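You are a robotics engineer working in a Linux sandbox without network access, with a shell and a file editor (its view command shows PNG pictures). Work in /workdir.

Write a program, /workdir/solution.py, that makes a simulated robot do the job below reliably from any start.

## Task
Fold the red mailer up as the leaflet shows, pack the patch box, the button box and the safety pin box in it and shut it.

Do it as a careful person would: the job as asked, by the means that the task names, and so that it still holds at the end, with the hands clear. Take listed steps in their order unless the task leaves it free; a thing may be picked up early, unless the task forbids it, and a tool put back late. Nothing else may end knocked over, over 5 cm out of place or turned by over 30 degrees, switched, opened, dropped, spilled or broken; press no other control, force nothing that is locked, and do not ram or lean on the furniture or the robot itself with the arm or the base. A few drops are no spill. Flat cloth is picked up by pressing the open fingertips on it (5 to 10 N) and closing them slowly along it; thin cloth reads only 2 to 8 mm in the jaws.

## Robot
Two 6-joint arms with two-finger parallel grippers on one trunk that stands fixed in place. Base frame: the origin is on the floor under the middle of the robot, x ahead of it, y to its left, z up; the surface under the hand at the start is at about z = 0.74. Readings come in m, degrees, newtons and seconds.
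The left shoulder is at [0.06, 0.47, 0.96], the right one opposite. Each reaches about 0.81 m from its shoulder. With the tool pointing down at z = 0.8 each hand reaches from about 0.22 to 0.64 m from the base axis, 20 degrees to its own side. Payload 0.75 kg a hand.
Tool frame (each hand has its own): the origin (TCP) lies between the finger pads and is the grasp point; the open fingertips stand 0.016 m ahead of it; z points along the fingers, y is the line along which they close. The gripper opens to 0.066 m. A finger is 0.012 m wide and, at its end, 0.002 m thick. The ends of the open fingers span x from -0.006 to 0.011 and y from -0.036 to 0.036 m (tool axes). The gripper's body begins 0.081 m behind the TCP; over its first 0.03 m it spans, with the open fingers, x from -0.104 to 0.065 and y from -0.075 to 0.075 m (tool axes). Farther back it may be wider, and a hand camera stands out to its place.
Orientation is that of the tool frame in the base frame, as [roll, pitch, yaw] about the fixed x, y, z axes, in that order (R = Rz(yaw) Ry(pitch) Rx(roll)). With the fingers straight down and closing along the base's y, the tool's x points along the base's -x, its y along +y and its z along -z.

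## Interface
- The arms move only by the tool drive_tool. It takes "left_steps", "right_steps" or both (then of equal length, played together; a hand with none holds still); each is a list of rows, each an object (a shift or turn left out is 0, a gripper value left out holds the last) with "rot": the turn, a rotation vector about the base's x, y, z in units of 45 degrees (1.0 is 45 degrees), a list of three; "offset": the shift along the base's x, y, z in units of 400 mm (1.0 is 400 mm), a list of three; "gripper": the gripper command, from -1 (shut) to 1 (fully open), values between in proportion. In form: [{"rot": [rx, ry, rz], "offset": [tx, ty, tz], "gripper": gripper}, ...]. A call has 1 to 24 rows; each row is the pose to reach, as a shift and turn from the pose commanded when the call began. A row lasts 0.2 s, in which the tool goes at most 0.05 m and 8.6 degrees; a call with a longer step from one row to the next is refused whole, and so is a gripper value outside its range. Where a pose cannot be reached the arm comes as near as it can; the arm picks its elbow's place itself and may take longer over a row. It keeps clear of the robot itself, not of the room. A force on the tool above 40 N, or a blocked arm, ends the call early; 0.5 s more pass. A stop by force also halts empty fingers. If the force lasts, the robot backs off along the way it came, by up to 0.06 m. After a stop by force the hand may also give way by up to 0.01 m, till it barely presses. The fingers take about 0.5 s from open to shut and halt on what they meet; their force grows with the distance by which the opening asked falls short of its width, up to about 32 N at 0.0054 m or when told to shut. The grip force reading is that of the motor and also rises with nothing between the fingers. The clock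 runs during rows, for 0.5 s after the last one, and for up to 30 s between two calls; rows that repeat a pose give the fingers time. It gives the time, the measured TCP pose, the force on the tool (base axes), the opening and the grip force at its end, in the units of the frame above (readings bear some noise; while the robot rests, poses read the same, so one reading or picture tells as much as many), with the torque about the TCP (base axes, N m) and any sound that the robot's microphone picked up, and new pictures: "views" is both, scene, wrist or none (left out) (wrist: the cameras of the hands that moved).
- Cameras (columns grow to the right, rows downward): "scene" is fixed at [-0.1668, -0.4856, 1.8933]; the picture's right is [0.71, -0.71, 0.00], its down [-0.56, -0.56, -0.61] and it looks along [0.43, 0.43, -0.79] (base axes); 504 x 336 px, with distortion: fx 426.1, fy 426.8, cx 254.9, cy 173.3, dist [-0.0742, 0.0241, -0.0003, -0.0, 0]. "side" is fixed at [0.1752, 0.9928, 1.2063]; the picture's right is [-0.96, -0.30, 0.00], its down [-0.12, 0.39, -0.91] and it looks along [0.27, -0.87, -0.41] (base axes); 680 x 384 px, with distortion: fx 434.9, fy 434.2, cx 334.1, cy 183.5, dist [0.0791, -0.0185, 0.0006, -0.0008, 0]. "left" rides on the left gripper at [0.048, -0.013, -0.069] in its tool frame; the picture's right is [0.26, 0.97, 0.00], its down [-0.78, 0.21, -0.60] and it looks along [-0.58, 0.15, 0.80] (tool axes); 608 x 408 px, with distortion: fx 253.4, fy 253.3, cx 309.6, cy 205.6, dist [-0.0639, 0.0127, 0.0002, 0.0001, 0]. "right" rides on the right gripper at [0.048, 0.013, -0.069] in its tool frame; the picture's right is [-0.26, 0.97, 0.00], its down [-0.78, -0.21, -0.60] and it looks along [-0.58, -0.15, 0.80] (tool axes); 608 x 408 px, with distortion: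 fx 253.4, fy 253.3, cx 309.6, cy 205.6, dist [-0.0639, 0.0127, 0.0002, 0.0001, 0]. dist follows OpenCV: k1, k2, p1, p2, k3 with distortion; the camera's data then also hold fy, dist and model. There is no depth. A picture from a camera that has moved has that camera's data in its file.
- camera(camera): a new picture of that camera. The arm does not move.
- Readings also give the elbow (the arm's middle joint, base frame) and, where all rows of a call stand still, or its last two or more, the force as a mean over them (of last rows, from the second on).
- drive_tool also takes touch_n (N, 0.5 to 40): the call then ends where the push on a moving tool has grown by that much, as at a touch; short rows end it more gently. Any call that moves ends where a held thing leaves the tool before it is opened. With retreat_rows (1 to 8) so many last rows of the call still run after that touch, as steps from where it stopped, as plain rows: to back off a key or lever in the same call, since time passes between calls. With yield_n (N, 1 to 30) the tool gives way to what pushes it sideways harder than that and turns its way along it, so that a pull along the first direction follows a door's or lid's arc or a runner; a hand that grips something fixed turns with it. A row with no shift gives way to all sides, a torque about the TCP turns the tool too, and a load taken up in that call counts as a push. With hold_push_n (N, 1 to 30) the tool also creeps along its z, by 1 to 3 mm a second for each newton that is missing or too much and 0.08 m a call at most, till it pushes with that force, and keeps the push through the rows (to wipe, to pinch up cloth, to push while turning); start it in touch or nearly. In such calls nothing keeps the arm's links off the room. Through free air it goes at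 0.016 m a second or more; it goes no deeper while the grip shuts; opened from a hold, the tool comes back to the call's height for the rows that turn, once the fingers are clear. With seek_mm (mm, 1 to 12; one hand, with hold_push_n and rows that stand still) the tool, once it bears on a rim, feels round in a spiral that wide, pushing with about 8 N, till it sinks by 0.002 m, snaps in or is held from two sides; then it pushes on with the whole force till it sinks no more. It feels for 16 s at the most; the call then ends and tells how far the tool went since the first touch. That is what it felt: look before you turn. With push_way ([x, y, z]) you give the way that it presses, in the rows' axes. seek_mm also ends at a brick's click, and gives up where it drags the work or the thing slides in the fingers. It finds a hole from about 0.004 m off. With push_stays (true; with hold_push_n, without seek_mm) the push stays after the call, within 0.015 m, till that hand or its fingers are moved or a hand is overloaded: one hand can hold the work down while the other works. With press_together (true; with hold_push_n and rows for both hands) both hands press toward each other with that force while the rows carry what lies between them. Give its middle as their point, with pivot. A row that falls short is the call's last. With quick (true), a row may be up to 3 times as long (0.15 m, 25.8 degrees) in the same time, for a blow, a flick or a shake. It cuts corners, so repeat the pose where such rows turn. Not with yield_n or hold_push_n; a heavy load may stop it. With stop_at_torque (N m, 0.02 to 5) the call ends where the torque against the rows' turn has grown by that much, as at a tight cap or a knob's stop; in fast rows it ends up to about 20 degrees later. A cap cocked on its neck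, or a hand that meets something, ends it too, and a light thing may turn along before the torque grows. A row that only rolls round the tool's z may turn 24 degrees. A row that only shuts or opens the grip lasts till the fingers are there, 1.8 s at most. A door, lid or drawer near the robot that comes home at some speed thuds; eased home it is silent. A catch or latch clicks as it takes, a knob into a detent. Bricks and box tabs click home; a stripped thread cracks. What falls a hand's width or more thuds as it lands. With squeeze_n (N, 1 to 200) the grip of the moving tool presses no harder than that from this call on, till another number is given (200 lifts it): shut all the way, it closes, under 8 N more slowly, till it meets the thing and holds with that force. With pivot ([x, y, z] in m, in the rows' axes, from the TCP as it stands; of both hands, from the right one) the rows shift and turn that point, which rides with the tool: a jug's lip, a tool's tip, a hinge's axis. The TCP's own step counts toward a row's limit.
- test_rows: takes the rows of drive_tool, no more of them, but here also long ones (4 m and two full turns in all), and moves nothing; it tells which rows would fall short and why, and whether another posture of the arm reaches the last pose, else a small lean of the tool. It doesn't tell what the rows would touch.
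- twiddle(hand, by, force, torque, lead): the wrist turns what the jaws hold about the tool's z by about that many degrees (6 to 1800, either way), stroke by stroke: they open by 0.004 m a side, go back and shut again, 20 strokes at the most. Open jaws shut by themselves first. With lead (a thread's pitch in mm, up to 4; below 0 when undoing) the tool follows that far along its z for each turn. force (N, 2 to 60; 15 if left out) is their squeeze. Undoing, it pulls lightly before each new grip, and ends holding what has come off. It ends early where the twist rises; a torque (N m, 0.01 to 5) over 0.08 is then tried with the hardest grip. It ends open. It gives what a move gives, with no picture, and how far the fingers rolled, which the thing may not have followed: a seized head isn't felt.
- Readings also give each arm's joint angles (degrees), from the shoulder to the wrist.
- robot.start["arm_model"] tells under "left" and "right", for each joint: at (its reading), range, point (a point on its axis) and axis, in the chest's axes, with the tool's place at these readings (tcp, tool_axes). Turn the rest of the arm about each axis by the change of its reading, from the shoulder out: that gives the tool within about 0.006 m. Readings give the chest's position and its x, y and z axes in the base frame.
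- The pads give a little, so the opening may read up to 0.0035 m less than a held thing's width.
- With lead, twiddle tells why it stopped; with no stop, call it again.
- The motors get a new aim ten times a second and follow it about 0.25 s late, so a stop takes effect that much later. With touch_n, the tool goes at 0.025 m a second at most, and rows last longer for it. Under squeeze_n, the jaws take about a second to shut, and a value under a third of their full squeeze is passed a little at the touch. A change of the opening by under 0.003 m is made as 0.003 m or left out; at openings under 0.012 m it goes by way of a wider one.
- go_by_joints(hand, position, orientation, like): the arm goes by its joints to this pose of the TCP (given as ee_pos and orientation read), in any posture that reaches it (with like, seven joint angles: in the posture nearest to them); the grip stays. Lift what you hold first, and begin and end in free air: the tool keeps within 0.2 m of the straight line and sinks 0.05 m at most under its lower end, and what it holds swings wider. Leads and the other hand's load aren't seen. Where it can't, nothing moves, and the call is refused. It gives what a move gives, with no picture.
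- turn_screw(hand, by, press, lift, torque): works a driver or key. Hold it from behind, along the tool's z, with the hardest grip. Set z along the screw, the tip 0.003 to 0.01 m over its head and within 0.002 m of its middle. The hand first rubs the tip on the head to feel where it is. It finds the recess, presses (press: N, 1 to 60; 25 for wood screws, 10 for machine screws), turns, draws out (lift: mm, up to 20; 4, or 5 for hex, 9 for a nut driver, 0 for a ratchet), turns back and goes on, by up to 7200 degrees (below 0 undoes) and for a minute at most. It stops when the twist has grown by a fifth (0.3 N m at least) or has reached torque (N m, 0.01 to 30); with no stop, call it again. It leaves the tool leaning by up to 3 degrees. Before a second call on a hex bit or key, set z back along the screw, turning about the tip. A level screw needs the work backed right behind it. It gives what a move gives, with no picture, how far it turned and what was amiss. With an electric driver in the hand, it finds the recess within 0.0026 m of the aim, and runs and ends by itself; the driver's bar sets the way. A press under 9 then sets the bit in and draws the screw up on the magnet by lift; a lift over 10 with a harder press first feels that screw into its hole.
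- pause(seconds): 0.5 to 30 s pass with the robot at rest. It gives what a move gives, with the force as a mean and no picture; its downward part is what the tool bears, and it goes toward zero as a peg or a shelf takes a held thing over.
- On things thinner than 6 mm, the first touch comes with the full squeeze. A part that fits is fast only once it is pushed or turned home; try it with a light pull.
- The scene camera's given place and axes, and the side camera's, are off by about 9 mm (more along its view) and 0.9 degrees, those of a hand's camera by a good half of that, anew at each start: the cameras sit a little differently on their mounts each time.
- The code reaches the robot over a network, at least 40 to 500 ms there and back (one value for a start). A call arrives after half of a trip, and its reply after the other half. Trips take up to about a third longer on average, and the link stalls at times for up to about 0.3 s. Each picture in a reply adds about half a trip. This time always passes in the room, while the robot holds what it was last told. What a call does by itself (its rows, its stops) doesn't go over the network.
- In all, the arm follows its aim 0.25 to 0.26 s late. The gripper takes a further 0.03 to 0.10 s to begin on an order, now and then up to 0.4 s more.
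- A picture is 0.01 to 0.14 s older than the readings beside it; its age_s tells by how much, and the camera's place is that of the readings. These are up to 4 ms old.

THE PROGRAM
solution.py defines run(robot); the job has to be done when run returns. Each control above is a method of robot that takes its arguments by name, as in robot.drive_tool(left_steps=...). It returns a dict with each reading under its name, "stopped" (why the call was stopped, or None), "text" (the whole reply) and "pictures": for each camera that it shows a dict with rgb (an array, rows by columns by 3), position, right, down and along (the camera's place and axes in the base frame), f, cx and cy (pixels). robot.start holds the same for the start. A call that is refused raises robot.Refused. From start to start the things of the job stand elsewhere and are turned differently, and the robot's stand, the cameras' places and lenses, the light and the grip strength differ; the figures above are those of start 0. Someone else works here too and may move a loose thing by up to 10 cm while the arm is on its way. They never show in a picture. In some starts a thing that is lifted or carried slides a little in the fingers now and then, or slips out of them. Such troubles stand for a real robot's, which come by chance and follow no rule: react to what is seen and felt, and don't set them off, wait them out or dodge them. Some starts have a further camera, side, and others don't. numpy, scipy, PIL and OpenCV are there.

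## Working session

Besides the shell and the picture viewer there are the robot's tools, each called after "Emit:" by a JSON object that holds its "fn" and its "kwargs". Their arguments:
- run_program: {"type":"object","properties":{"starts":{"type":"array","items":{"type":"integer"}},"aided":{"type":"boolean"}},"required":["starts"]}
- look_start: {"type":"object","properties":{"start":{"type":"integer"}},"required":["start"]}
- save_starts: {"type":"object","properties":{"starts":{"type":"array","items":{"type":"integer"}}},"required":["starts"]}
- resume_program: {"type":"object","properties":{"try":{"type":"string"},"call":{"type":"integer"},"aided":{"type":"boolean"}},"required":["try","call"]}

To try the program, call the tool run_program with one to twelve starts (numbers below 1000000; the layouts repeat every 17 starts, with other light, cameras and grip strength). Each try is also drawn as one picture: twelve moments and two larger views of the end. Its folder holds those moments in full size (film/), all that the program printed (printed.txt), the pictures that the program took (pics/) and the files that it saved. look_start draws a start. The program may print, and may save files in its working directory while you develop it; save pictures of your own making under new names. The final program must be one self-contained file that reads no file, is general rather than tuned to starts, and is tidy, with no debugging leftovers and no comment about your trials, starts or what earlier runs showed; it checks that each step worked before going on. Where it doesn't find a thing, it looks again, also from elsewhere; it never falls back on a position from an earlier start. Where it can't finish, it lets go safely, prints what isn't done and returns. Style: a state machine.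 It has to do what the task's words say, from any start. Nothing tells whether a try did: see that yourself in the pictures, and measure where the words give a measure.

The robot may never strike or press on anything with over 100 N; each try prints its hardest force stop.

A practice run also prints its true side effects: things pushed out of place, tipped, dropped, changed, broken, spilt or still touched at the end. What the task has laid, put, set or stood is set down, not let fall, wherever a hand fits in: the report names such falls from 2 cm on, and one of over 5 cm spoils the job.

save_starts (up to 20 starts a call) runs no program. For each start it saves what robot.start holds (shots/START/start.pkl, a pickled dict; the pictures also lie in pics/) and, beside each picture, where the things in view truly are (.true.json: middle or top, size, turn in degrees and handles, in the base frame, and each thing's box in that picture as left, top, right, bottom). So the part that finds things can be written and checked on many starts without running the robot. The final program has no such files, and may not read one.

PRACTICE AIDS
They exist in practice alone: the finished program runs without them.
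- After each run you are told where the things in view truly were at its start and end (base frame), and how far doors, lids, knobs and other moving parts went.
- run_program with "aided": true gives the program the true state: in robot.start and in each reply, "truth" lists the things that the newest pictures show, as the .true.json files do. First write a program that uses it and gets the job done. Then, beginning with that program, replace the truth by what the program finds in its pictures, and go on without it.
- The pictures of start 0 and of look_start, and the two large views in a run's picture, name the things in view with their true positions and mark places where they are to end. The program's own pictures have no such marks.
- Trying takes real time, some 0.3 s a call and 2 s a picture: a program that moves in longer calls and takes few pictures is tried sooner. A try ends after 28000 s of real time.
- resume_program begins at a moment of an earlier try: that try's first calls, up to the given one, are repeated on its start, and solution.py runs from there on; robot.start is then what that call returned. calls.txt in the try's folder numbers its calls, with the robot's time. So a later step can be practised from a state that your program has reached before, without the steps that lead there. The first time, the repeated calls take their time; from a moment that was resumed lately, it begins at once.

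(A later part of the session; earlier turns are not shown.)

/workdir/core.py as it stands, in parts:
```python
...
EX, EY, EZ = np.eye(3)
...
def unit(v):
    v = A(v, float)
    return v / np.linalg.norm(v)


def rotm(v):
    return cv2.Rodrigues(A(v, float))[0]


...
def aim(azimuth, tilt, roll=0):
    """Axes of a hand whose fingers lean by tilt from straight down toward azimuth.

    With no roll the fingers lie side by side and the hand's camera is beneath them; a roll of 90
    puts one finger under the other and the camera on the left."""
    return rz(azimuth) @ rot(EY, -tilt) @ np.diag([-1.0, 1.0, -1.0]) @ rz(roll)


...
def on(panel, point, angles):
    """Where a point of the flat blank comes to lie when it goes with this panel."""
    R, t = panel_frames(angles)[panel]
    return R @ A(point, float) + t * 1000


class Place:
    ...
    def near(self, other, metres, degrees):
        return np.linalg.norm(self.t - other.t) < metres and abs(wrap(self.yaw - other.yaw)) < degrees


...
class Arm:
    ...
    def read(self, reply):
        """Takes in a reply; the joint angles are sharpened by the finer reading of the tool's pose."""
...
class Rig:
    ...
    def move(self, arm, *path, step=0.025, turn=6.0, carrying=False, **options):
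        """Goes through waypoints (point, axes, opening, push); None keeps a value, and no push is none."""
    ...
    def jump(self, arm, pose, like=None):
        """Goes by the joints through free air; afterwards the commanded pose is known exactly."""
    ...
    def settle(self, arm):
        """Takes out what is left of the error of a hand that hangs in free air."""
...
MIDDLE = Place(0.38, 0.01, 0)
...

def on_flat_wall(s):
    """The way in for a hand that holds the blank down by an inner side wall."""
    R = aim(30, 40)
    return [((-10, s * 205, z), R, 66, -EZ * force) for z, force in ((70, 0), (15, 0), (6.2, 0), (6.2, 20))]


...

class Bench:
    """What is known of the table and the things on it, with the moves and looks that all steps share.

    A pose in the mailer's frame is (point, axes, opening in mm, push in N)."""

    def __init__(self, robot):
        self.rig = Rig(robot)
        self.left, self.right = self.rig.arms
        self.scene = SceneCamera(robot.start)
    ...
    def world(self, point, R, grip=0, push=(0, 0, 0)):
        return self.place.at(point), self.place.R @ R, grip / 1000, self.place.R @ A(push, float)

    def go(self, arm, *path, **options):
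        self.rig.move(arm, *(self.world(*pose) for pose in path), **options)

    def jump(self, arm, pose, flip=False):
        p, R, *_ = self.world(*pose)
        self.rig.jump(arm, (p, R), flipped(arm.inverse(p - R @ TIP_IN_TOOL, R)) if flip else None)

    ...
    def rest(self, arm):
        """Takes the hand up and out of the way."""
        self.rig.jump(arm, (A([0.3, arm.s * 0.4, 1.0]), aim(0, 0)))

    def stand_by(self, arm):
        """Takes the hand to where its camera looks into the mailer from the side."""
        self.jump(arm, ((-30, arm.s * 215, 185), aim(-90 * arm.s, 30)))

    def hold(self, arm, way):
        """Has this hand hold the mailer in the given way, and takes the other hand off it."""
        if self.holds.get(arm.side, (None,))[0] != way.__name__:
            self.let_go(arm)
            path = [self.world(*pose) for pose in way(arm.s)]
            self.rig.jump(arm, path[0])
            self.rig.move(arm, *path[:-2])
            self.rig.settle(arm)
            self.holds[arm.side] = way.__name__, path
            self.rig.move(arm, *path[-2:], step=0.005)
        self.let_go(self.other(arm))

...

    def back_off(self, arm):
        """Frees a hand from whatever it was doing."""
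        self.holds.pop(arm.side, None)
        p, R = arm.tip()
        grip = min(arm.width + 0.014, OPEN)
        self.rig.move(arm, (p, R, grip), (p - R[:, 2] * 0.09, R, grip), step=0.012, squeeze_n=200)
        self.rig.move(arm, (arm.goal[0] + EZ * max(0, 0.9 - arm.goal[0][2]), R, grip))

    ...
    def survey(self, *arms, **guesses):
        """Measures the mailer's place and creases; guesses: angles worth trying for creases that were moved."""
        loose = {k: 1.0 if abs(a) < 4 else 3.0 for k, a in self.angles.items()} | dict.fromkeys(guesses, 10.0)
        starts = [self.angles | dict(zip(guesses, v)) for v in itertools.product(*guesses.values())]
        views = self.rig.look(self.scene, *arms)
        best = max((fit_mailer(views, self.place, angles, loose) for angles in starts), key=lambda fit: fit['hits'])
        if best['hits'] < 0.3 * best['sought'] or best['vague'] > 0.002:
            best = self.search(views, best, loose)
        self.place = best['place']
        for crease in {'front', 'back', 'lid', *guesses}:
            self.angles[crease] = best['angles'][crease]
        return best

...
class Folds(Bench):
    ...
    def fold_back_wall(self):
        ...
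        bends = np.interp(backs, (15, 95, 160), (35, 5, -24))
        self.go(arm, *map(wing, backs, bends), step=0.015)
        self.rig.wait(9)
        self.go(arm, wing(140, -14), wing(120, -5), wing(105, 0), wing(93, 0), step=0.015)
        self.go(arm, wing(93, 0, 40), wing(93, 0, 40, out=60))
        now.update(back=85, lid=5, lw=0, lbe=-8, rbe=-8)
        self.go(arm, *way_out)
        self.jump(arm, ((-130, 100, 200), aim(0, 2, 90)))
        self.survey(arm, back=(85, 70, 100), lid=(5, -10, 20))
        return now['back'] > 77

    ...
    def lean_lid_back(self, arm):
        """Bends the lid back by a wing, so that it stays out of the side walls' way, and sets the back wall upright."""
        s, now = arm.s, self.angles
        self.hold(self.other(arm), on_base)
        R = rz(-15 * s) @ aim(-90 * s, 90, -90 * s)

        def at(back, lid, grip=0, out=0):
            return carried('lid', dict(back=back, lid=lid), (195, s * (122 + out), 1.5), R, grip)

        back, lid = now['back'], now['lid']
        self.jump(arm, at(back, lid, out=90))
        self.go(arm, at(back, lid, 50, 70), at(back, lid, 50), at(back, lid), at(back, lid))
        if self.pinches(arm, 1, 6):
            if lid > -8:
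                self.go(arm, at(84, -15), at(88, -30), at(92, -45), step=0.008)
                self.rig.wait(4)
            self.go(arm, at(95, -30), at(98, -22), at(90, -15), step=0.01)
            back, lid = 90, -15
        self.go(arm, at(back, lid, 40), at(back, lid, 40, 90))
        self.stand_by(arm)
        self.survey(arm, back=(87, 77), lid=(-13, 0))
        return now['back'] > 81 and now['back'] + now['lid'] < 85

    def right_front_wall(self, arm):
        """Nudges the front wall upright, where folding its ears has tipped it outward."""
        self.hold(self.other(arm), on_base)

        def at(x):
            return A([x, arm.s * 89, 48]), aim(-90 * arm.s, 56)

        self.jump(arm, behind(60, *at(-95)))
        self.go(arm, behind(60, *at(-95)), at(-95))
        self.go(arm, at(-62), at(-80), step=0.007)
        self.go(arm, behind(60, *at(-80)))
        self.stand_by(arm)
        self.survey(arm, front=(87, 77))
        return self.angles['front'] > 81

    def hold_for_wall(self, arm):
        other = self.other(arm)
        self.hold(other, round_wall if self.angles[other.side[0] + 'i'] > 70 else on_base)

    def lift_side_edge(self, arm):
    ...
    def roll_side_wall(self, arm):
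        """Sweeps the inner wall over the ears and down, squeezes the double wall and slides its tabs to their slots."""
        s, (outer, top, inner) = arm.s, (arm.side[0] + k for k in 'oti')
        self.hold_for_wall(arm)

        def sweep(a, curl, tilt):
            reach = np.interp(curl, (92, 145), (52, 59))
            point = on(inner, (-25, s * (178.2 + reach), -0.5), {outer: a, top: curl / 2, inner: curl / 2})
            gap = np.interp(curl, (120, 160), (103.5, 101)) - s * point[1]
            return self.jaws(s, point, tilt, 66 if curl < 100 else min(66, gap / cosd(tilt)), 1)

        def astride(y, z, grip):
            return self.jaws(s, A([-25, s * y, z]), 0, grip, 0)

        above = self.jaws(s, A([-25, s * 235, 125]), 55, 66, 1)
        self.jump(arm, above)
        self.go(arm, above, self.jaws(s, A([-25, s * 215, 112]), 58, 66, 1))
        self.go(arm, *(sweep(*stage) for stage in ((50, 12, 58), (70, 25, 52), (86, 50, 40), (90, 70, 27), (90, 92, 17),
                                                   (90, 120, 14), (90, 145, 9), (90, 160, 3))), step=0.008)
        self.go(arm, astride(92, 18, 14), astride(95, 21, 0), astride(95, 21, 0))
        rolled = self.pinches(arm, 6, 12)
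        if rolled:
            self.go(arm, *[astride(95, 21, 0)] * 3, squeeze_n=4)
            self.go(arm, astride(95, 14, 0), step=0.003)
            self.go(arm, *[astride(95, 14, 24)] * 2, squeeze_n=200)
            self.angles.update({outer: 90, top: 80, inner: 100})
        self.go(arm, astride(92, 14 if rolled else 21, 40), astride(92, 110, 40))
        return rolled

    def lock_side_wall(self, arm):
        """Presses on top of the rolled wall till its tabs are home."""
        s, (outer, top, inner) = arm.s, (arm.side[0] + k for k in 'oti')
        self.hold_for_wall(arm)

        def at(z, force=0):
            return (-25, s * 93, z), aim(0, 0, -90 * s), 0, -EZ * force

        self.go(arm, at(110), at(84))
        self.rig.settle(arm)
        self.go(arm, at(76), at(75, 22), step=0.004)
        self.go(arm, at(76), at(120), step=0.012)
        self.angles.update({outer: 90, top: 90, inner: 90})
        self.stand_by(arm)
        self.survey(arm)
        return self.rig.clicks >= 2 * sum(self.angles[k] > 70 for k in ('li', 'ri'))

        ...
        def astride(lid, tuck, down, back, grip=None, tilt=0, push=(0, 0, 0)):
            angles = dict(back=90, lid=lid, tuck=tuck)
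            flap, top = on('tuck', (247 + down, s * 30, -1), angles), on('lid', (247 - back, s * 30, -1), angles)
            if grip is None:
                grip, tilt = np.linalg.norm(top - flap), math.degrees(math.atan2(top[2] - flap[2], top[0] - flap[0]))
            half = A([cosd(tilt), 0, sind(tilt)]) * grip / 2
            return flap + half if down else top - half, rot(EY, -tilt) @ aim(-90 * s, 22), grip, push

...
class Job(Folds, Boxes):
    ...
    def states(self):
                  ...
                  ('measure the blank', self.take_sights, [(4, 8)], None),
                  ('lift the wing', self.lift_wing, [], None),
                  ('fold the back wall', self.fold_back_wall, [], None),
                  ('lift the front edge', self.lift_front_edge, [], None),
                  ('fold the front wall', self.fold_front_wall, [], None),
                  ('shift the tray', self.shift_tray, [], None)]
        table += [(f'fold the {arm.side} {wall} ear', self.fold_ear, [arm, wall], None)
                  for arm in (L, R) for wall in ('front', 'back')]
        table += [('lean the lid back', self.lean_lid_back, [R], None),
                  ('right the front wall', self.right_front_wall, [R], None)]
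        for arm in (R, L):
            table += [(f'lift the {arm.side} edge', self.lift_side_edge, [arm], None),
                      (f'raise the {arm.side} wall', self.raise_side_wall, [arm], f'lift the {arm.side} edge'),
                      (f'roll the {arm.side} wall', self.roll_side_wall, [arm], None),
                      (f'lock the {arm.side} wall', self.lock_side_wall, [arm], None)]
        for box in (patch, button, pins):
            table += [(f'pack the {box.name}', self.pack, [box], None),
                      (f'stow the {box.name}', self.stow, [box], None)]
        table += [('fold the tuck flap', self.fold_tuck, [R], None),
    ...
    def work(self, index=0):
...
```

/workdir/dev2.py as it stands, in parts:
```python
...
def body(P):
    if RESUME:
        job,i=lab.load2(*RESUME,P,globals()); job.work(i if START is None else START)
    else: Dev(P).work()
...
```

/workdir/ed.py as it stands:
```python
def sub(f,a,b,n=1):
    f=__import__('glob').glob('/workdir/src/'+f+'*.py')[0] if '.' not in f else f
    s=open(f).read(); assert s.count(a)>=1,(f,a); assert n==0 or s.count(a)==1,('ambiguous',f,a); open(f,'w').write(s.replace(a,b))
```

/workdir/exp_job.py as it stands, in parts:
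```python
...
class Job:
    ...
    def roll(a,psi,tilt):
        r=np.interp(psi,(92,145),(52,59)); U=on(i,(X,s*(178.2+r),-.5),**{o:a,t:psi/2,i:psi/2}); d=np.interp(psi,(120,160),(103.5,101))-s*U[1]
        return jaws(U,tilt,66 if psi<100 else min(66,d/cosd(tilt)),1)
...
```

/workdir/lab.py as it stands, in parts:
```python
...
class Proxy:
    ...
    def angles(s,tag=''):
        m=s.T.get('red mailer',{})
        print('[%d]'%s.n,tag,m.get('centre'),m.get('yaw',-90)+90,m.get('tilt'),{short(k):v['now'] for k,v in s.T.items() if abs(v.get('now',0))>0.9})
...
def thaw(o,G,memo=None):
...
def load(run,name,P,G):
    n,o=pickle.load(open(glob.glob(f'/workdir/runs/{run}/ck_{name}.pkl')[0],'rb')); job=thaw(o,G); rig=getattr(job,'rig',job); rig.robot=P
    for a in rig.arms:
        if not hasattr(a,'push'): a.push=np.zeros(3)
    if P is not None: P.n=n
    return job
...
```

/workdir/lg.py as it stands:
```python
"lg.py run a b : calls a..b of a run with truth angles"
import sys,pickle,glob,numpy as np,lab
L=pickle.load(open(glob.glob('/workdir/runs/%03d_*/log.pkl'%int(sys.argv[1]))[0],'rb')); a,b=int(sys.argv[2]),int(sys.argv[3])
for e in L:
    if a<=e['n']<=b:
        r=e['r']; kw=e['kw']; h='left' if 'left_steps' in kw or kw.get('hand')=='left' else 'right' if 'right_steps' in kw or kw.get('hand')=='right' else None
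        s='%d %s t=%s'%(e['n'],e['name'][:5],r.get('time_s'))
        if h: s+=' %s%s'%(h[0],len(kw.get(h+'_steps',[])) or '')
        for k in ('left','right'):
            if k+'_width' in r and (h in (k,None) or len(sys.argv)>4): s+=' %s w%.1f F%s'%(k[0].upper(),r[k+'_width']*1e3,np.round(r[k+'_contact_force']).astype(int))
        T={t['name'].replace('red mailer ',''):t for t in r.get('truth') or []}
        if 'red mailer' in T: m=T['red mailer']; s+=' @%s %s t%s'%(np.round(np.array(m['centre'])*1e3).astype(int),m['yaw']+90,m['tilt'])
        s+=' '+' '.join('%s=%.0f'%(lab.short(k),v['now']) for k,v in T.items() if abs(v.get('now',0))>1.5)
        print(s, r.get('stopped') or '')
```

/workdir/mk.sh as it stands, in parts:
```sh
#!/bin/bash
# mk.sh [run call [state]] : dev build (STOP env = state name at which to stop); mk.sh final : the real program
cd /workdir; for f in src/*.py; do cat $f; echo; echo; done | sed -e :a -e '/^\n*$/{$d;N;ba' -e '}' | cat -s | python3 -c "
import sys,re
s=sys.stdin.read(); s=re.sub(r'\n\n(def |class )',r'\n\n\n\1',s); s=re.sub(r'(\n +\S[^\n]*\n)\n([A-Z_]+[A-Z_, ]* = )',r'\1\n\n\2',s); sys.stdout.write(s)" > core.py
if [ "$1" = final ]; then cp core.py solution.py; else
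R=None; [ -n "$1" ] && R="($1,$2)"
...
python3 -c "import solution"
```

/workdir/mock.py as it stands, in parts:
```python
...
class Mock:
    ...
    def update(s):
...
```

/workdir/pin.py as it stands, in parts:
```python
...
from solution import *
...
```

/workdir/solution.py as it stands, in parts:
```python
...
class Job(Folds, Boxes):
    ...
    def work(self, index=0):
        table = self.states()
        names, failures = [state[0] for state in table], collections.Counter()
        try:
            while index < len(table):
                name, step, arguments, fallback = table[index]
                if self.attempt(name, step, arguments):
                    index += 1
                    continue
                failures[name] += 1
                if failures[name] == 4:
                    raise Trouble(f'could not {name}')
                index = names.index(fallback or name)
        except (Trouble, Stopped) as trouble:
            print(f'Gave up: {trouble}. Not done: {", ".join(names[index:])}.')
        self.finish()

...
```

```bash
cd /workdir
python3 - <<'E'
from ed import sub
import re
f='/workdir/src/d_bench.py'; s=open(f).read()
a=s.index('def on_flat_wall'); b=s.index('class Bench')
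s=s[:a]+'''def pressing(point, R, grip, force):
    """The two poses in which a hand meets something from above and then bears down on it."""
    return [(point, R, grip), (point, R, grip, -EZ * force)]


def on_flat_wall(s, angles):
    """A hold on an inner side wall of the flat blank. A hold is the way to its place and the moves made there."""
    R = aim(30, 40)
    return [((-10, s * 205, z), R, 66) for z in (70, 15)], pressing((-10, s * 205, 6.2), R, 66, 20)


def on_base(s, angles):
    """A hold on the base, astride a pair of ears."""
    R = aim(0, 0, 180)
    way = [((x, s * y, z), R, 66) for x, y, z in ((-60, 150, 160), (-15, 85, 130), (-15, 85, 12))]
    return way, pressing((-15, s * 85, 3), R, 66, 18)


def on_ears(s, angles):
    """A hold on top of a pair of ears, whose closing fingers draw the front and the back wall upright."""
    def spot(ear, k):
        top = [(k * np.interp(y, (95, 125, 150), (130, 127.5, 114)), s * y, 1.5) for y in range(110, 146)]
        return ear, min(top, key=lambda p: abs(k * on(ear, p, angles)[0] - 35))

    side = 'l' if s > 0 else 'r'
    spots = spot(side + 'fe', -1), spot(side + 'be', 1)

    def at(share, force=0, off=(0, 0, 0)):
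        walls = {wall: angles[wall] + share * (92 - angles[wall]) for wall in ('front', 'back')}
        front, back = (on(ear, p, angles | walls) for ear, p in spots)
        R = rotm(np.cross(EX, unit(back - front))) @ aim(-90 * s, 62)
        return (front + back) / 2 - R @ [6.1, 0, -6] + off, R, min(np.linalg.norm(back - front) - 8, 66), -EZ * force

    return [at(0, 0, (0, s * 50, 30)), at(0, 0, (0, 0, 10))], [at(0), at(0.2, 3), at(1, 6), at(1, 14)]


def round_wall(s, angles):
    """A hold that pinches a finished side wall from above."""
    R = aim(0, 0, 180)
    way = [((x, s * y, z), R, 40) for x, y, z in ((-60, 150, 160), (-25, 95, 130), (-25, 95, 50))]
    return way, [((-25, s * 95, 50), R, 0)] * 2 + pressing((-25, s * 95, 50), R, 0, 12)


def on_wall(s, angles):
    """A hold on top of a finished side wall, from outside."""
    R = aim(-90 * s, 62)
    return [((-10, s * y, z), R, 66) for y, z in ((144, 105), (94, 88))], pressing((-10, s * 94, 80.3), R, 66, 12)


'''+s[b:]
a=s.index('    def hold(self'); b=s.index('    def back_off')
s=s[:a]+'''    def hold(self, arm, grasp):
        """Has this hand hold the mailer in the given way, and takes the other hand off it."""
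        if self.holds.get(arm.side, (None,))[0] is not grasp:
            self.let_go(arm)
            if grasp is on_ears:
                self.survey(arm)
            way, contact = ([self.world(*pose) for pose in part] for part in grasp(arm.s, self.angles))
            self.rig.jump(arm, way[0])
            self.rig.move(arm, *way)
            self.rig.settle(arm)
            self.holds[arm.side] = grasp, [contact[-1][:3], *way[::-1]]
            self.rig.move(arm, *contact, step=0.005)
        self.let_go(self.other(arm))

    def let_go(self, arm):
        if arm.side in self.holds:
            self.rig.move(arm, *self.holds.pop(arm.side)[1])
            self.stand_by(arm) if self.place.near(MIDDLE, 0.08, 20) else self.rest(arm)

'''+s[b:]
open(f,'w').write(s)
sub('d_',"""guesses: angles worth trying for creases that were moved.\"\"\"""","""guesses: sets of angles to try for creases that were moved.\"\"\"""")
sub('d_',"for v in itertools.product(*guesses.values())]","for v in zip(*guesses.values())] or [self.angles]")
sub('d_',"for crease in {'front', 'back', 'lid', *guesses}:","for crease in {'front', 'back', 'lid', 'lfe', 'lbe', 'rfe', 'rbe', *guesses}:")
sub('e_',"back=(85, 70, 100), lid=(5, -10, 20))","back=(85, 70, 100, 55), lid=(5, 5, 5, 5))")
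sub('e_',"back=(87, 77), lid=(-13, 0))","back=(84, 76, 76), lid=(-13, -13, 3))")
a=open('/workdir/src/e_folds.py').read(); i=a.index('    def right_front_wall'); j=a.index('    def hold_for_wall'); open('/workdir/old/right_front.py','w').write(a[i:j]); open('/workdir/src/e_folds.py','w').write(a[:i]+a[j:])
sub('e_',"""    def hold_for_wall(self, arm):
        other = self.other(arm)
        self.hold(other, round_wall if self.angles[other.side[0] + 'i'] > 70 else on_base)
""","""    def hold_for_wall(self, arm, grasp=on_base):
        \"\"\"Has the other hand hold its own side: by the wall if that is finished, else with this grasp.\"\"\"
        other = self.other(arm)
        self.hold(other, round_wall if self.angles[other.side[0] + 'i'] > 70 else grasp)
""")
sub('e_',"""(arm.side[0] + k for k in 'oti')
        self.hold_for_wall(arm)
""","""(arm.side[0] + k for k in 'oti')
        self.hold_for_wall(arm, on_ears)
""",0)
sub('e_',"""        self.go(arm, *(sweep(*stage) for stage in ((50, 12, 58), (70, 25, 52), (86, 50, 40), (90, 70, 27), (90, 92, 17),
                                                   (90, 120, 14), (90, 145, 9), (90, 160, 3))), step=0.008)
""","""        curl = self.angles[top] + self.angles[inner]
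        if curl < 40:
            stages = (50, 12, 58), (70, 25, 52), (86, 50, 40), (90, 70, 27), (90, 92, 17)
        else:
            stages = (45, curl - 20, 58), (70, curl - 5, 37), (90, min(curl, 99), 17)
        self.go(arm, *(sweep(*stage) for stage in (*stages, (90, 120, 14), (90, 145, 9), (90, 160, 3))), step=0.008)
""")
sub('e_',"""            self.angles.update({outer: 90, top: 80, inner: 100})
        self.go(arm, astride(92, 14 if rolled else 21, 40), astride(92, 110, 40))
        return rolled
""","""        self.go(arm, astride(92, 14 if rolled else 21, 40), astride(92, 120, 40))
        self.survey(arm, **{outer: (90, 50, 50), top: (80, 45, 20), inner: (100, 62, 45)})
        return rolled and self.angles[outer] > 82
""")
sub('e_',"        self.go(arm, at(110), at(84))","        self.jump(arm, at(120))\n        self.go(arm, at(120), at(84))")
sub('e_',"return now['back'] > 81 and now['back'] + now['lid'] < 85","return now['back'] > 68 and now['lid'] < -7")
sub('g_',"""        table += [('lean the lid back', self.lean_lid_back, [R], None),
                  ('right the front wall', self.right_front_wall, [R], None)]
""","""        table += [('lean the lid back', self.lean_lid_back, [R], None)]
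""")
E
cat > dryf.py <<'E'
"dryf.py run ck [state] [stop] : mock from a checkpoint"
import sys,dry,lab,mock,core,glob,pickle
from core import *
run,n=int(sys.argv[1]),int(sys.argv[2]); G=dict(vars(core),Dev=dry.Dry); d=glob.glob('runs/%03d_*'%run)[0]; s=int(d.split('start')[1])
i,o=pickle.load(open(d+'/ck_%04d.pkl'%n,'rb')); J=lab.thaw(o,G); J.holds={k:(G[v[0]],v[1][-2::-1]) if isinstance(v[0],str) else v for k,v in J.holds.items()}
J.rig.robot=lab.Proxy(mock.Mock(s,J.rig)); mock.Mock.job=J
if len(sys.argv)>4:
    att=J.attempt
    def attempt(name,*a):
        if name==sys.argv[4]: sys.exit()
        return att(name,*a)
    J.attempt=attempt
J.work(int(sys.argv[3]) if len(sys.argv)>3 else i)
E
sed -i 's/        job,i=lab.load2(\*RESUME,P,globals()); job.work/        job,i=lab.load2(*RESUME,P,globals()); job.holds={k:(globals()[v[0]],v[1][-2::-1]) if isinstance(v[0],str) else v for k,v in job.holds.items()}; job.work/' dev2.py
./mk.sh && python3 dryf.py 44 334 17 'lift the left edge'
```

```text
lift the right edge
      ~ drive R.rail:rfe=0 R.rail:rbe=0
      ~ drive R.rail:rfe=1 R.rail:rbe=2
raise the right wall
roll the right wall
      ~ drive R.rail:ri=5
      ~ drive R.rail:ri=7
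      ~ drive R.rail:ri=4
      ~ drive R.rail:ri=4
lock the right wall
```

```bash
cd /workdir && python3 - <<'E'
from ed import sub
sub('e_',"90 * s, 90 * s, 0, 34, 15, 16, 6)","90 * s, 90 * s, 0, 31, 15, 16, 6)")
E
./mk.sh 44 334 17; tail -3 runs/044*/calls.txt | cut -c1-150
```

```text
396 762.1 s go_by_joints
397 764.4 s go_by_joints
398 766.5 s go_by_joints
```

Emit:
{"fn": "resume_program", "kwargs": {"try": "044_start0", "call": 334, "aided": true}}

```text
start 0: the program ran to its end; ended at 801 s after 86 calls; force stops 0; side effects: none; picture: runs/045_start0/film.png
truly, at the start (base frame, m): red mailer middle [0.361, 0.286, 0.741], turned -74.0 degrees; patch box middle [0.398, -0.048, 0.748], turned -84.0 degrees; red mailer inside top [0.365, 0.287, 0.743], turned -74.0 degrees; button box middle [0.298, -0.054, 0.748], turned -105.0 degrees; safety pin box middle [0.476, -0.035, 0.748], turned -108.0 degrees; red mailer front wall middle [0.27, 0.26, 0.741], turned to 0.0 degrees (shut 90.0, open 0.0); red mailer right front ear middle [0.304, 0.143, 0.741], turned to -0.0 degrees (shut 90.0, open 0.0); red mailer right outer wall middle [0.398, 0.156, 0.741], turned to -0.0 degrees (shut 90.0, open 0.0); red mailer back wall middle [0.453, 0.312, 0.741], turned to -0.0 degrees (shut 90.0, open 0.0); red mailer right inner wall middle [0.42, 0.08, 0.741], turned to 0.0 degrees (shut 90.0, open 0.0); red mailer right wall top middle [0.409, 0.118, 0.741], turned to 0.0 degrees (shut 90.0, open 0.0); red mailer left front ear middle [0.237, 0.377, 0.741], turned to -0.0 degrees (shut 90.0, open 0.0); red mailer right back ear middle [0.485, 0.195, 0.741], turned to 0.0 degrees (shut 90.0, open 0.0); red mailer left outer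 wall middle [0.324, 0.416, 0.741], turned to -0.0 degrees (shut 90.0, open 0.0); red mailer left back ear middle [0.418, 0.428, 0.741], turned to 0.0 degrees (shut 90.0, open 0.0); red mailer left wall top middle [0.313, 0.454, 0.741], turned to 0.0 degrees (shut 90.0, open 0.0)
truly, at the end (base frame, m): red mailer middle [0.372, 0.022, 0.741], turned -91.0 degrees; patch box middle [0.547, -0.304, 0.748], turned 0.0 degrees; red mailer inside top [0.376, 0.022, 0.743], turned -91.0 degrees; button box middle [0.548, -0.222, 0.748], turned 0.0 degrees; safety pin box middle [0.456, -0.331, 0.748], turned 1.0 degrees; red mailer left inner wall middle [0.374, 0.236, 0.743], turned to 0.4 degrees (shut 90.0, open 0.0); red mailer left wall top middle [0.373, 0.197, 0.742], turned to 0.4 degrees (shut 90.0, open 0.0); red mailer left lid wing middle [0.483, 0.135, 0.86], turned to -1.2 degrees (shut 90.0, open 0.0); red mailer right wall top middle [0.37, -0.123, 0.801], turned to 36.5 degrees (shut 90.0, open 0.0); red mailer left front ear middle [0.333, 0.118, 0.781], turned to 88.3 degrees (shut 90.0, open 0.0); red mailer left outer wall middle [0.373, 0.157, 0.742], turned to 0.3 degrees (shut 90.0, open 0.0); red mailer right inner wall middle [0.371, -0.09, 0.819], turned to 70.0 degrees (shut 90.0, open 0.0); red mailer left back ear middle [0.417, 0.117, 0.783], turned to 89.0 degrees (shut 90.0, open 0.0); red mailer right lid wing middle [0.481, -0.093, 0.86], turned to 0.1 degrees (shut 90.0, open 0.0); red mailer right outer wall middle [0.371, -0.099, 0.77], turned to 50.6 degrees (shut 90.0, open 0.0); red mailer right front ear middle [0.331, -0.073, 0.781], turned to 88.8 degrees (shut 90.0, open 0.0)
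truly, parts that move: red mailer front wall turns from 90 (shut) to 0 (open) degrees: 0 at the start, 0 to 147.4 on the way, 78.5 at the end; red mailer right front ear turns from 90 (shut) to 0 (open) degrees: -0 at the start, -25.7 to 152.3 on the way, 88.8 at the end; red mailer right outer wall turns from 90 (shut) to 0 (open) degrees: -0 at the start, -1.7 to 90.5 on the way, 50.6 at the end; red mailer back wall turns from 90 (shut) to 0 (open) degrees: -0 at the start, -0 to 88.1 on the way, 73 at the end; red mailer right inner wall turns from 90 (shut) to 0 (open) degrees: 0 at the start, 0 to 117.2 on the way, 70 at the end; red mailer right wall top turns from 90 (shut) to 0 (open) degrees: 0 at the start, -0.9 to 67.7 on the way, 36.5 at the end; red mailer left front ear turns from 90 (shut) to 0 (open) degrees: -0 at the start, -25.7 to 150.8 on the way, 88.3 at the end; red mailer right back ear turns from 90 (shut) to 0 (open) degrees: 0 at the start, -16.6 to 154.8 on the way, 87.4 at the end
```

```bash
cd /workdir && cat runs/045*/out.txt | cut -c1-260
```

```text
[334] t=622 #17 lift the right edge
   [339] survey (0.374 0.010 0) err 2.5 0.0 -0.3 h412/693 v0.8 front=78/78 back=80/81 lid=-13/-14
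   [344] width 61.4
   [346] width 61.2
[350] t=654 #18 raise the right wall
   [354] width 2.0
   [356] width 1.8
[357] t=675 #19 roll the right wall
   [362] survey (0.374 0.009 -0) err 2.1 -0.2 -0.2 h598/891 v0.9 front=78/78 back=81/81 lid=-14/-14
   [373] width 8.4
   [380] survey (0.374 0.010 -0) err 1.5 0.7 -0.1 h451/621 v0.8 front=82/82 back=81/81 lid=-13/-14 rbe=93/87 ro=51/51 rt=45/36 ri=58/66
   FAILED roll the right wall front=82 back=81 lid=-14 lfe=89 lbe=91 rfe=88 rbe=87 ro=51 rt=36 ri=66
[380] t=717 #19 roll the right wall
   [385] width 8.1
   [392] survey (0.373 0.012 -0) err 1.5 1.0 0.1 h451/629 v0.8 front=83/83 back=82/82 lid=-14/-14 rbe=93/87 ro=50/51 rt=46/36 ri=60/70
   FAILED roll the right wall front=83 back=82 lid=-14 lfe=91 lbe=93 rfe=88 rbe=87 ro=51 rt=36 ri=70
[392] t=741 #19 roll the right wall
   [397] width 8.1
   [404] survey (0.372 0.016 -1) err 1.6 1.3 0.2 h447/663 v0.9 front=83/84 back=83/82 lid=-14/-14 lfe=87/95 rbe=93/87 ro=51/51 rt=46/36 ri=61/70
   FAILED roll the right wall front=84 back=82 lid=-14 lfe=95 lbe=97 rfe=88 rbe=87 ro=51 rt=36 ri=70
[404] t=766 #19 roll the right wall
   [409] width 8.1
   [416] survey (0.372 0.022 -1) err 1.8 0.8 -0.2 h450/618 v0.8 front=84/85 back=84/84 lid=-14/-14 lfe=87/100 rbe=93/87 ro=51/51 rt=45/36 ri=61/70
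   FAILED roll the right wall front=85 back=84 lid=-14 lfe=100 lbe=102 rfe=89 rbe=87 ro=51 rt=36 ri=70
Gave up: could not roll the right wall. Not done: roll the right wall, lock the right wall, lift the left edge, raise the left wall, roll the left wall, lock the left wall, pack the patch box, stow the patch box, pack the button box, stow the button box, pack 
real time 281 s
```

```bash
cd /workdir && python3 lg.py 45 362 386 x | cut -c1-220 | grep -v camer; python3 pin.py 45 357 left base 363 374;  python3 pin.py 45 357 right base 370 377
```

```text
363 go_by t=684.3 l L w66.0 F[0 0 1] R w29.9 F[ 0  1 -2] @[374   9 741] 0.0 t0 ri=12 lfe=88 lbe=89 ro=46 rfe=90 
364 drive t=686.3 l6 L w62.9 F[-2  2  1] R w29.9 F[ 1  0 -1] @[374   9 741] 0.0 t0 lbe=89 lfe=88 ri=12 back=81 front=78 lid=-14 
365 drive t=687.6 l3 L w62.9 F[-2  2  2] R w29.9 F[ 0  1 -1] @[374   9 741] 0.0 t0 lbe=89 lfe=88 ri=12 back=81 front=78 lid=-14 
366 drive t=689.1 l3 L w62.9 F[ 3 -2 -3] R w29.9 F[ 0  1 -2] @[374   9 741] 0.0 t0 lfe=88 lbe=89 ri=12 back=81 front=78 lid=-14 
367 drive t=690.5 l3 L w62.9 F[-3  1  1] R w29.9 F[ 1  1 -1] @[374   9 741] 0.0 t0 lbe=89 lfe=88 ri=12 back=81 front=78 lid=-14 
368 drive t=693.1 l9 L w31.2 F[ 1 -1 17] R w29.9 F[ 1  1 -1] @[374   9 741] 0.0 t0 lbe=91 lfe=88 ri=12 back=80 front=81 lid=-14 
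369 go_by t=695.1 r L w31.0 F[ 1 -1 19] R w29.9 F[1 2 2] @[374   9 741] 0.0 t0 lbe=91 lfe=88 ri=12 back=81 front=81 lid=-14 
370 drive t=697.1 r5 L w31.0 F[ 1 -1 20] R w66.0 F[-3 -2  2] @[374   9 742] 0.0 t0 lbe=91 lfe=88 ri=12 back=81 front=82 ro=46 
371 drive t=701.4 r18 L w31.0 F[-1  0 20] R w65.8 F[-2 -4  1] @[374   9 742] 0.0 t0 rt=8 ri=24 lbe=90 lfe=88 rfe=91 ro=90 rbe=91 
372 drive t=706.1 r17 L w31.0 F[ 1  0 20] R w31.5 F[-2 -2  3] @[374   9 741] 0.0 t0 rfe=90 ri=91 ro=89 rt=67 lbe=91 lfe=88 rbe=90 front=82 
373 drive t=707.9 r5 L w30.8 F[ 0  1 18] R w8.4 F[ 5 10 -4] @[374  10 743] 0.0 t1 rfe=90 ro=90 ri=112 rt=68 lbe=93 lfe=90 rbe=90 front=82 
374 drive t=709.6 r5 L w30.1 F[-1  0 18] R w8.4 F[ 4  8 -3] @[374  10 743] 0.0 t1 rfe=90 ro=90 ri=113 rt=67 lbe=92 lfe=90 rbe=90 front=82 
375 drive t=711.4 r5 L w29.9 F[ 0 -1 17] R w8.4 F[-3  0 17] @[374  10 741] 0.0 t0 rfe=90 ro=90 ri=114 rt=66 lbe=91 lfe=89 rbe=90 front=82 
376 drive t=713.0 r4 L w30.6 F[-1 -1 19] R w24.4 F[-1  1  2] @[374  10 741] 0.0 t0 rfe=90 ro=90 ri=113 rt=62 lbe=91 lfe=89 rbe=90 front=82 
377 drive t=715.3 r8 L w31.0 F[ 0 -1 19] R w40.5 F[-1 -1 -3] @[374  10 742] 0.0 t0 lbe=91 lfe=89 ri=66 rt=36 rfe=88 ro=51 rbe=87 
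378 pause t=716.6 L w31.0 F[-1 -1 20] R w40.5 F[ 0 -1 -2] @[374  10 741] 0.0 t0 lbe=91 lfe=89 ri=66 rt=36 rfe=88 ro=51 rbe=87 
381 go_by t=720.4 r L w31.0 F[-2  0 19] R w40.5 F[ 3  1 -2] @[374  10 741] 0.0 t0 lbe=91 lfe=89 back=82 front=82 rt=36 lid=-14 ri=66 
382 drive t=722.4 r5 L w31.0 F[ 0 -1 19] R w66.0 F[-2 -1  2] @[374  10 741] 0.0 t0 lbe=91 lfe=89 rt=36 back=82 front=82 ri=66 lid=-14 
383 drive t=726.3 r16 L w31.0 F[-1  0 20] R w66.0 F[ 0 -1 -3] @[374  10 741] 0.0 t0 ri=66 rt=36 rfe=88 lbe=91 ro=54 lfe=89 rbe=87 
384 drive t=730.3 r16 L w31.0 F[ 0 -1 20] R w30.8 F[-2 -3  2] @[374  11 741] 0.0 t0 rfe=89 ri=103 ro=89 rt=57 lbe=92 lfe=90 rbe=89 front=82 
385 drive t=732.0 r5 L w31.2 F[ 0 -1 20] R w8.1 F[ 2 10 -4] @[373  13 742] 0.0 t1 rfe=90 ro=90 ri=117 rt=63 lbe=94 lfe=92 rbe=90 front=83 
386 drive t=733.8 r5 L w31.2 F[ 0 -2 19] R w8.8 F[ 4  9 -4] @[373  13 743] 0.0 t1 rfe=90 ro=90 ri=117 rt=63 lbe=94 lfe=92 rbe=90 front=83 
363 mailer [  2. 139. 104.] panel [  2. 139. 104.] z [-0.05, -0.88, -0.47] y [1.0, -0.05, -0.0] w66.0
364 mailer [ 2. 88. 86.] panel [ 2. 88. 86.] z [-0.04, -0.88, -0.47] y [1.0, -0.05, 0.0] w62.9
365 mailer [ 2. 88. 84.] panel [ 2. 88. 84.] z [-0.05, -0.88, -0.47] y [1.0, -0.05, 0.01] w62.9
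366 mailer [ 1. 90. 85.] panel [ 1. 90. 85.] z [-0.05, -0.88, -0.47] y [1.0, -0.05, -0.0] w62.9
367 mailer [ 2. 89. 86.] panel [ 2. 89. 86.] z [-0.04, -0.88, -0.47] y [1.0, -0.05, 0.0] w62.9
368 mailer [ 3. 89. 70.] panel [ 3. 89. 70.] z [-0.05, -0.88, -0.47] y [0.99, -0.09, 0.05] w31.2
369 mailer [ 3. 89. 70.] panel [ 3. 89. 70.] z [-0.05, -0.88, -0.47] y [0.99, -0.09, 0.05] w31.0
370 mailer [ 3. 89. 70.] panel [ 3. 89. 70.] z [-0.05, -0.88, -0.47] y [0.99, -0.09, 0.05] w31.0
371 mailer [ 3. 89. 70.] panel [ 3. 89. 70.] z [-0.05, -0.88, -0.47] y [0.99, -0.09, 0.05] w31.0
372 mailer [ 3. 89. 70.] panel [ 3. 89. 70.] z [-0.05, -0.88, -0.47] y [0.99, -0.09, 0.05] w31.0
373 mailer [ 3. 87. 70.] panel [ 3. 87. 70.] z [-0.05, -0.88, -0.47] y [0.99, -0.09, 0.05] w30.8
374 mailer [ 3. 88. 70.] panel [ 3. 88. 70.] z [-0.05, -0.88, -0.47] y [1.0, -0.09, 0.05] w30.1
370 mailer [ -24. -233.   84.] panel [ -24. -233.   84.] z [0.12, 0.84, -0.53] y [0.0, 0.53, 0.85] w66.0
371 mailer [ -23. -100.   96.] panel [ -23. -100.   96.] z [0.12, 0.66, -0.74] y [0.01, 0.75, 0.66] w65.8
372 mailer [-23. -83.  23.] panel [-23. -83.  23.] z [0.12, 0.06, -0.99] y [0.0, 1.0, 0.06] w31.5
373 mailer [-23. -94.  24.] panel [-23. -94.  24.] z [0.13, 0.01, -0.99] y [0.0, 1.0, 0.01] w8.4
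374 mailer [-23. -94.  24.] panel [-23. -94.  24.] z [0.13, 0.01, -0.99] y [0.0, 1.0, 0.01] w8.4
375 mailer [-23. -94.  21.] panel [-23. -94.  21.] z [0.13, 0.01, -0.99] y [0.0, 1.0, 0.01] w8.4
376 mailer [-23. -97.  15.] panel [-23. -97.  15.] z [0.12, 0.0, -0.99] y [0.0, 1.0, 0.0] w24.4
377 mailer [-25. -93. 119.] panel [-25. -93. 119.] z [0.12, 0.0, -0.99] y [-0.0, 1.0, 0.0] w40.5
```

View /workdir/runs/045_start0/film.png

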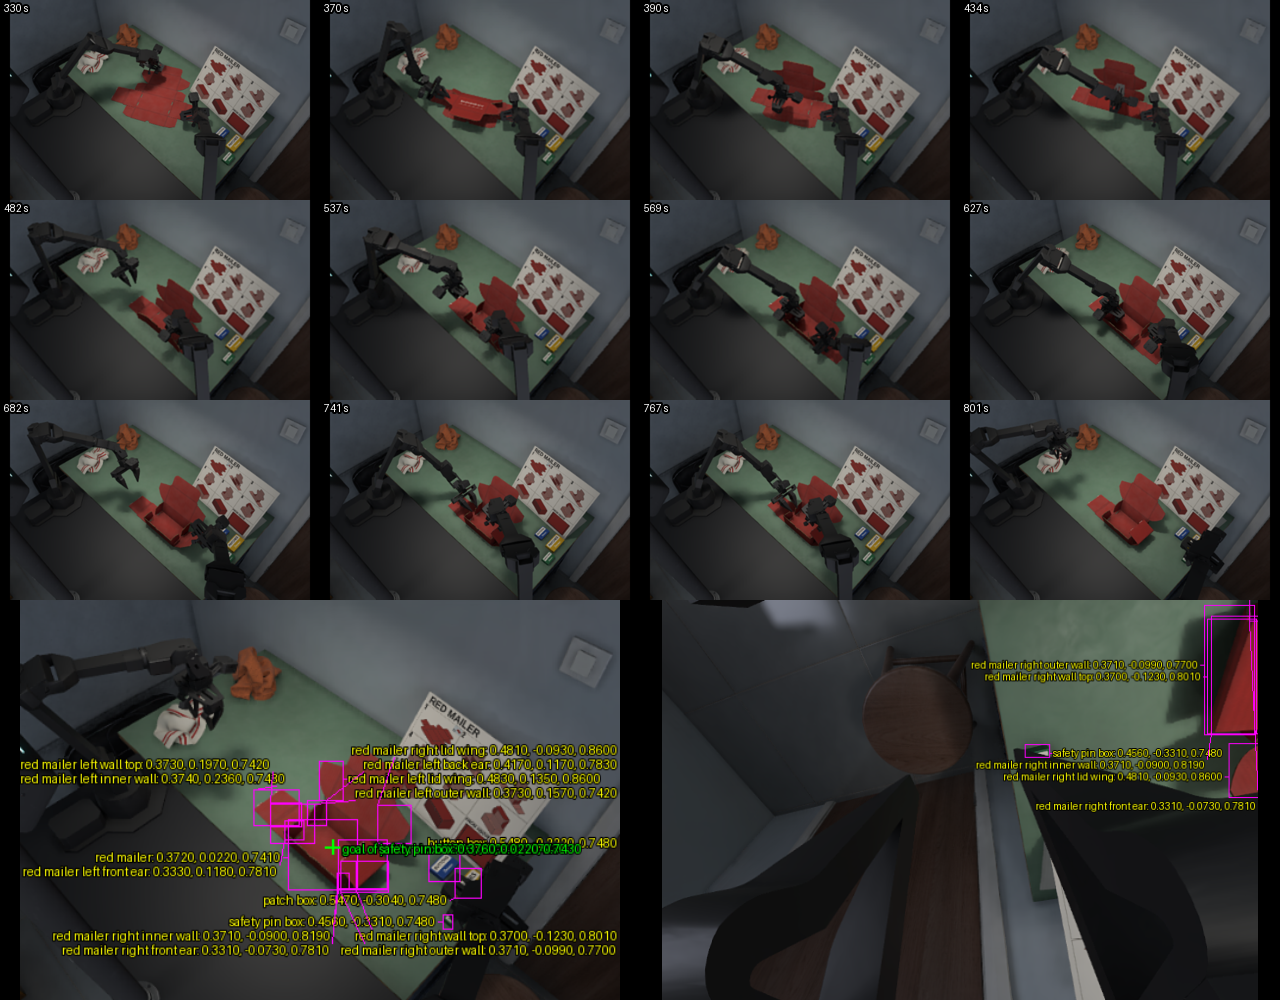

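```bash
cd /workdir && python3 - <<'E'
from ed import sub
sub('d_',"""    return [at(0, 0, (0, s * 50, 30)), at(0, 0, (0, 0, 10))], [at(0), at(0.2, 3), at(1, 6), at(1, 14)]
""","""    closing = [at(share, 9) for share in (0, 0, 0, *np.linspace(0, 1, 9))]
    return [at(0, 0, (0, s * 50, 30)), at(0, 0, (0, 0, 10))], [at(0), *closing, at(1, 15)]
""")
E
STOP='lock the right wall' ./mk.sh 45 357; sed -i 's/failures\[name\] == 4/failures[name] == 1/' solution.py
```

```text
(no output)
```

Emit:
{"fn": "resume_program", "kwargs": {"try": "045_start0", "call": 357, "aided": true}}

```text
start 0: the program ran to its end; ended at 728 s after 27 calls; force stops 0; side effects: none; picture: runs/046_start0/film.png
truly, at the start (base frame, m): red mailer middle [0.361, 0.286, 0.741], turned -74.0 degrees; patch box middle [0.398, -0.048, 0.748], turned -84.0 degrees; red mailer inside top [0.365, 0.287, 0.743], turned -74.0 degrees; button box middle [0.298, -0.054, 0.748], turned -105.0 degrees; safety pin box middle [0.476, -0.035, 0.748], turned -108.0 degrees; red mailer front wall middle [0.27, 0.26, 0.741], turned to 0.0 degrees (shut 90.0, open 0.0); red mailer right front ear middle [0.304, 0.143, 0.741], turned to -0.0 degrees (shut 90.0, open 0.0); red mailer right outer wall middle [0.398, 0.156, 0.741], turned to -0.0 degrees (shut 90.0, open 0.0); red mailer back wall middle [0.453, 0.312, 0.741], turned to -0.0 degrees (shut 90.0, open 0.0); red mailer right inner wall middle [0.42, 0.08, 0.741], turned to 0.0 degrees (shut 90.0, open 0.0); red mailer right wall top middle [0.409, 0.118, 0.741], turned to 0.0 degrees (shut 90.0, open 0.0); red mailer left front ear middle [0.237, 0.377, 0.741], turned to -0.0 degrees (shut 90.0, open 0.0); red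 mailer right back ear middle [0.485, 0.195, 0.741], turned to 0.0 degrees (shut 90.0, open 0.0); red mailer left outer wall middle [0.324, 0.416, 0.741], turned to -0.0 degrees (shut 90.0, open 0.0); red mailer left back ear middle [0.418, 0.428, 0.741], turned to 0.0 degrees (shut 90.0, open 0.0); red mailer left wall top middle [0.313, 0.454, 0.741], turned to 0.0 degrees (shut 90.0, open 0.0)
truly, at the end (base frame, m): red mailer middle [0.374, 0.01, 0.741], turned -90.0 degrees; patch box middle [0.547, -0.304, 0.748], turned 0.0 degrees; red mailer inside top [0.378, 0.01, 0.743], turned -90.0 degrees; button box middle [0.548, -0.222, 0.748], turned 0.0 degrees; safety pin box middle [0.456, -0.331, 0.748], turned 1.0 degrees; red mailer left inner wall middle [0.374, 0.224, 0.742], turned to 0.5 degrees (shut 90.0, open 0.0); red mailer right wall top middle [0.374, -0.134, 0.802], turned to 36.3 degrees (shut 90.0, open 0.0); red mailer left wall top middle [0.374, 0.185, 0.742], turned to 0.4 degrees (shut 90.0, open 0.0); red mailer right inner wall middle [0.374, -0.102, 0.821], turned to 66.7 degrees (shut 90.0, open 0.0); red mailer left lid wing middle [0.489, 0.125, 0.858], turned to -1.2 degrees (shut 90.0, open 0.0); red mailer left front ear middle [0.335, 0.106, 0.78], turned to 87.4 degrees (shut 90.0, open 0.0); red mailer left outer wall middle [0.374, 0.145, 0.742], turned to 0.1 degrees (shut 90.0, open 0.0); red mailer right lid wing middle [0.489, -0.104, 0.858], turned to 0.1 degrees (shut 90.0, open 0.0); red mailer right outer wall middle [0.374, -0.111, 0.77], turned to 51.1 degrees (shut 90.0, open 0.0); red mailer left back ear middle [0.419, 0.106, 0.783], turned to 89.0 degrees (shut 90.0, open 0.0); red mailer right front ear middle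 [0.336, -0.085, 0.78], turned to 89.4 degrees (shut 90.0, open 0.0)
truly, parts that move: red mailer front wall turns from 90 (shut) to 0 (open) degrees: 0 at the start, 0 to 92.3 on the way, 80.8 at the end; red mailer right front ear turns from 90 (shut) to 0 (open) degrees: -0 at the start, -0 to 90.1 on the way, 89.4 at the end; red mailer right outer wall turns from 90 (shut) to 0 (open) degrees: -0 at the start, -0 to 90.3 on the way, 51.1 at the end; red mailer back wall turns from 90 (shut) to 0 (open) degrees: -0 at the start, -0 to 85.4 on the way, 70.6 at the end; red mailer right inner wall turns from 90 (shut) to 0 (open) degrees: 0 at the start, 0 to 115.1 on the way, 66.7 at the end; red mailer right wall top turns from 90 (shut) to 0 (open) degrees: 0 at the start, -0.9 to 65 on the way, 36.3 at the end; red mailer left front ear turns from 90 (shut) to 0 (open) degrees: -0 at the start, -0 to 88.2 on the way, 87.4 at the end; red mailer right back ear turns from 90 (shut) to 0 (open) degrees: 0 at the start, 0 to 91.1 on the way, 88.9 at the end
```

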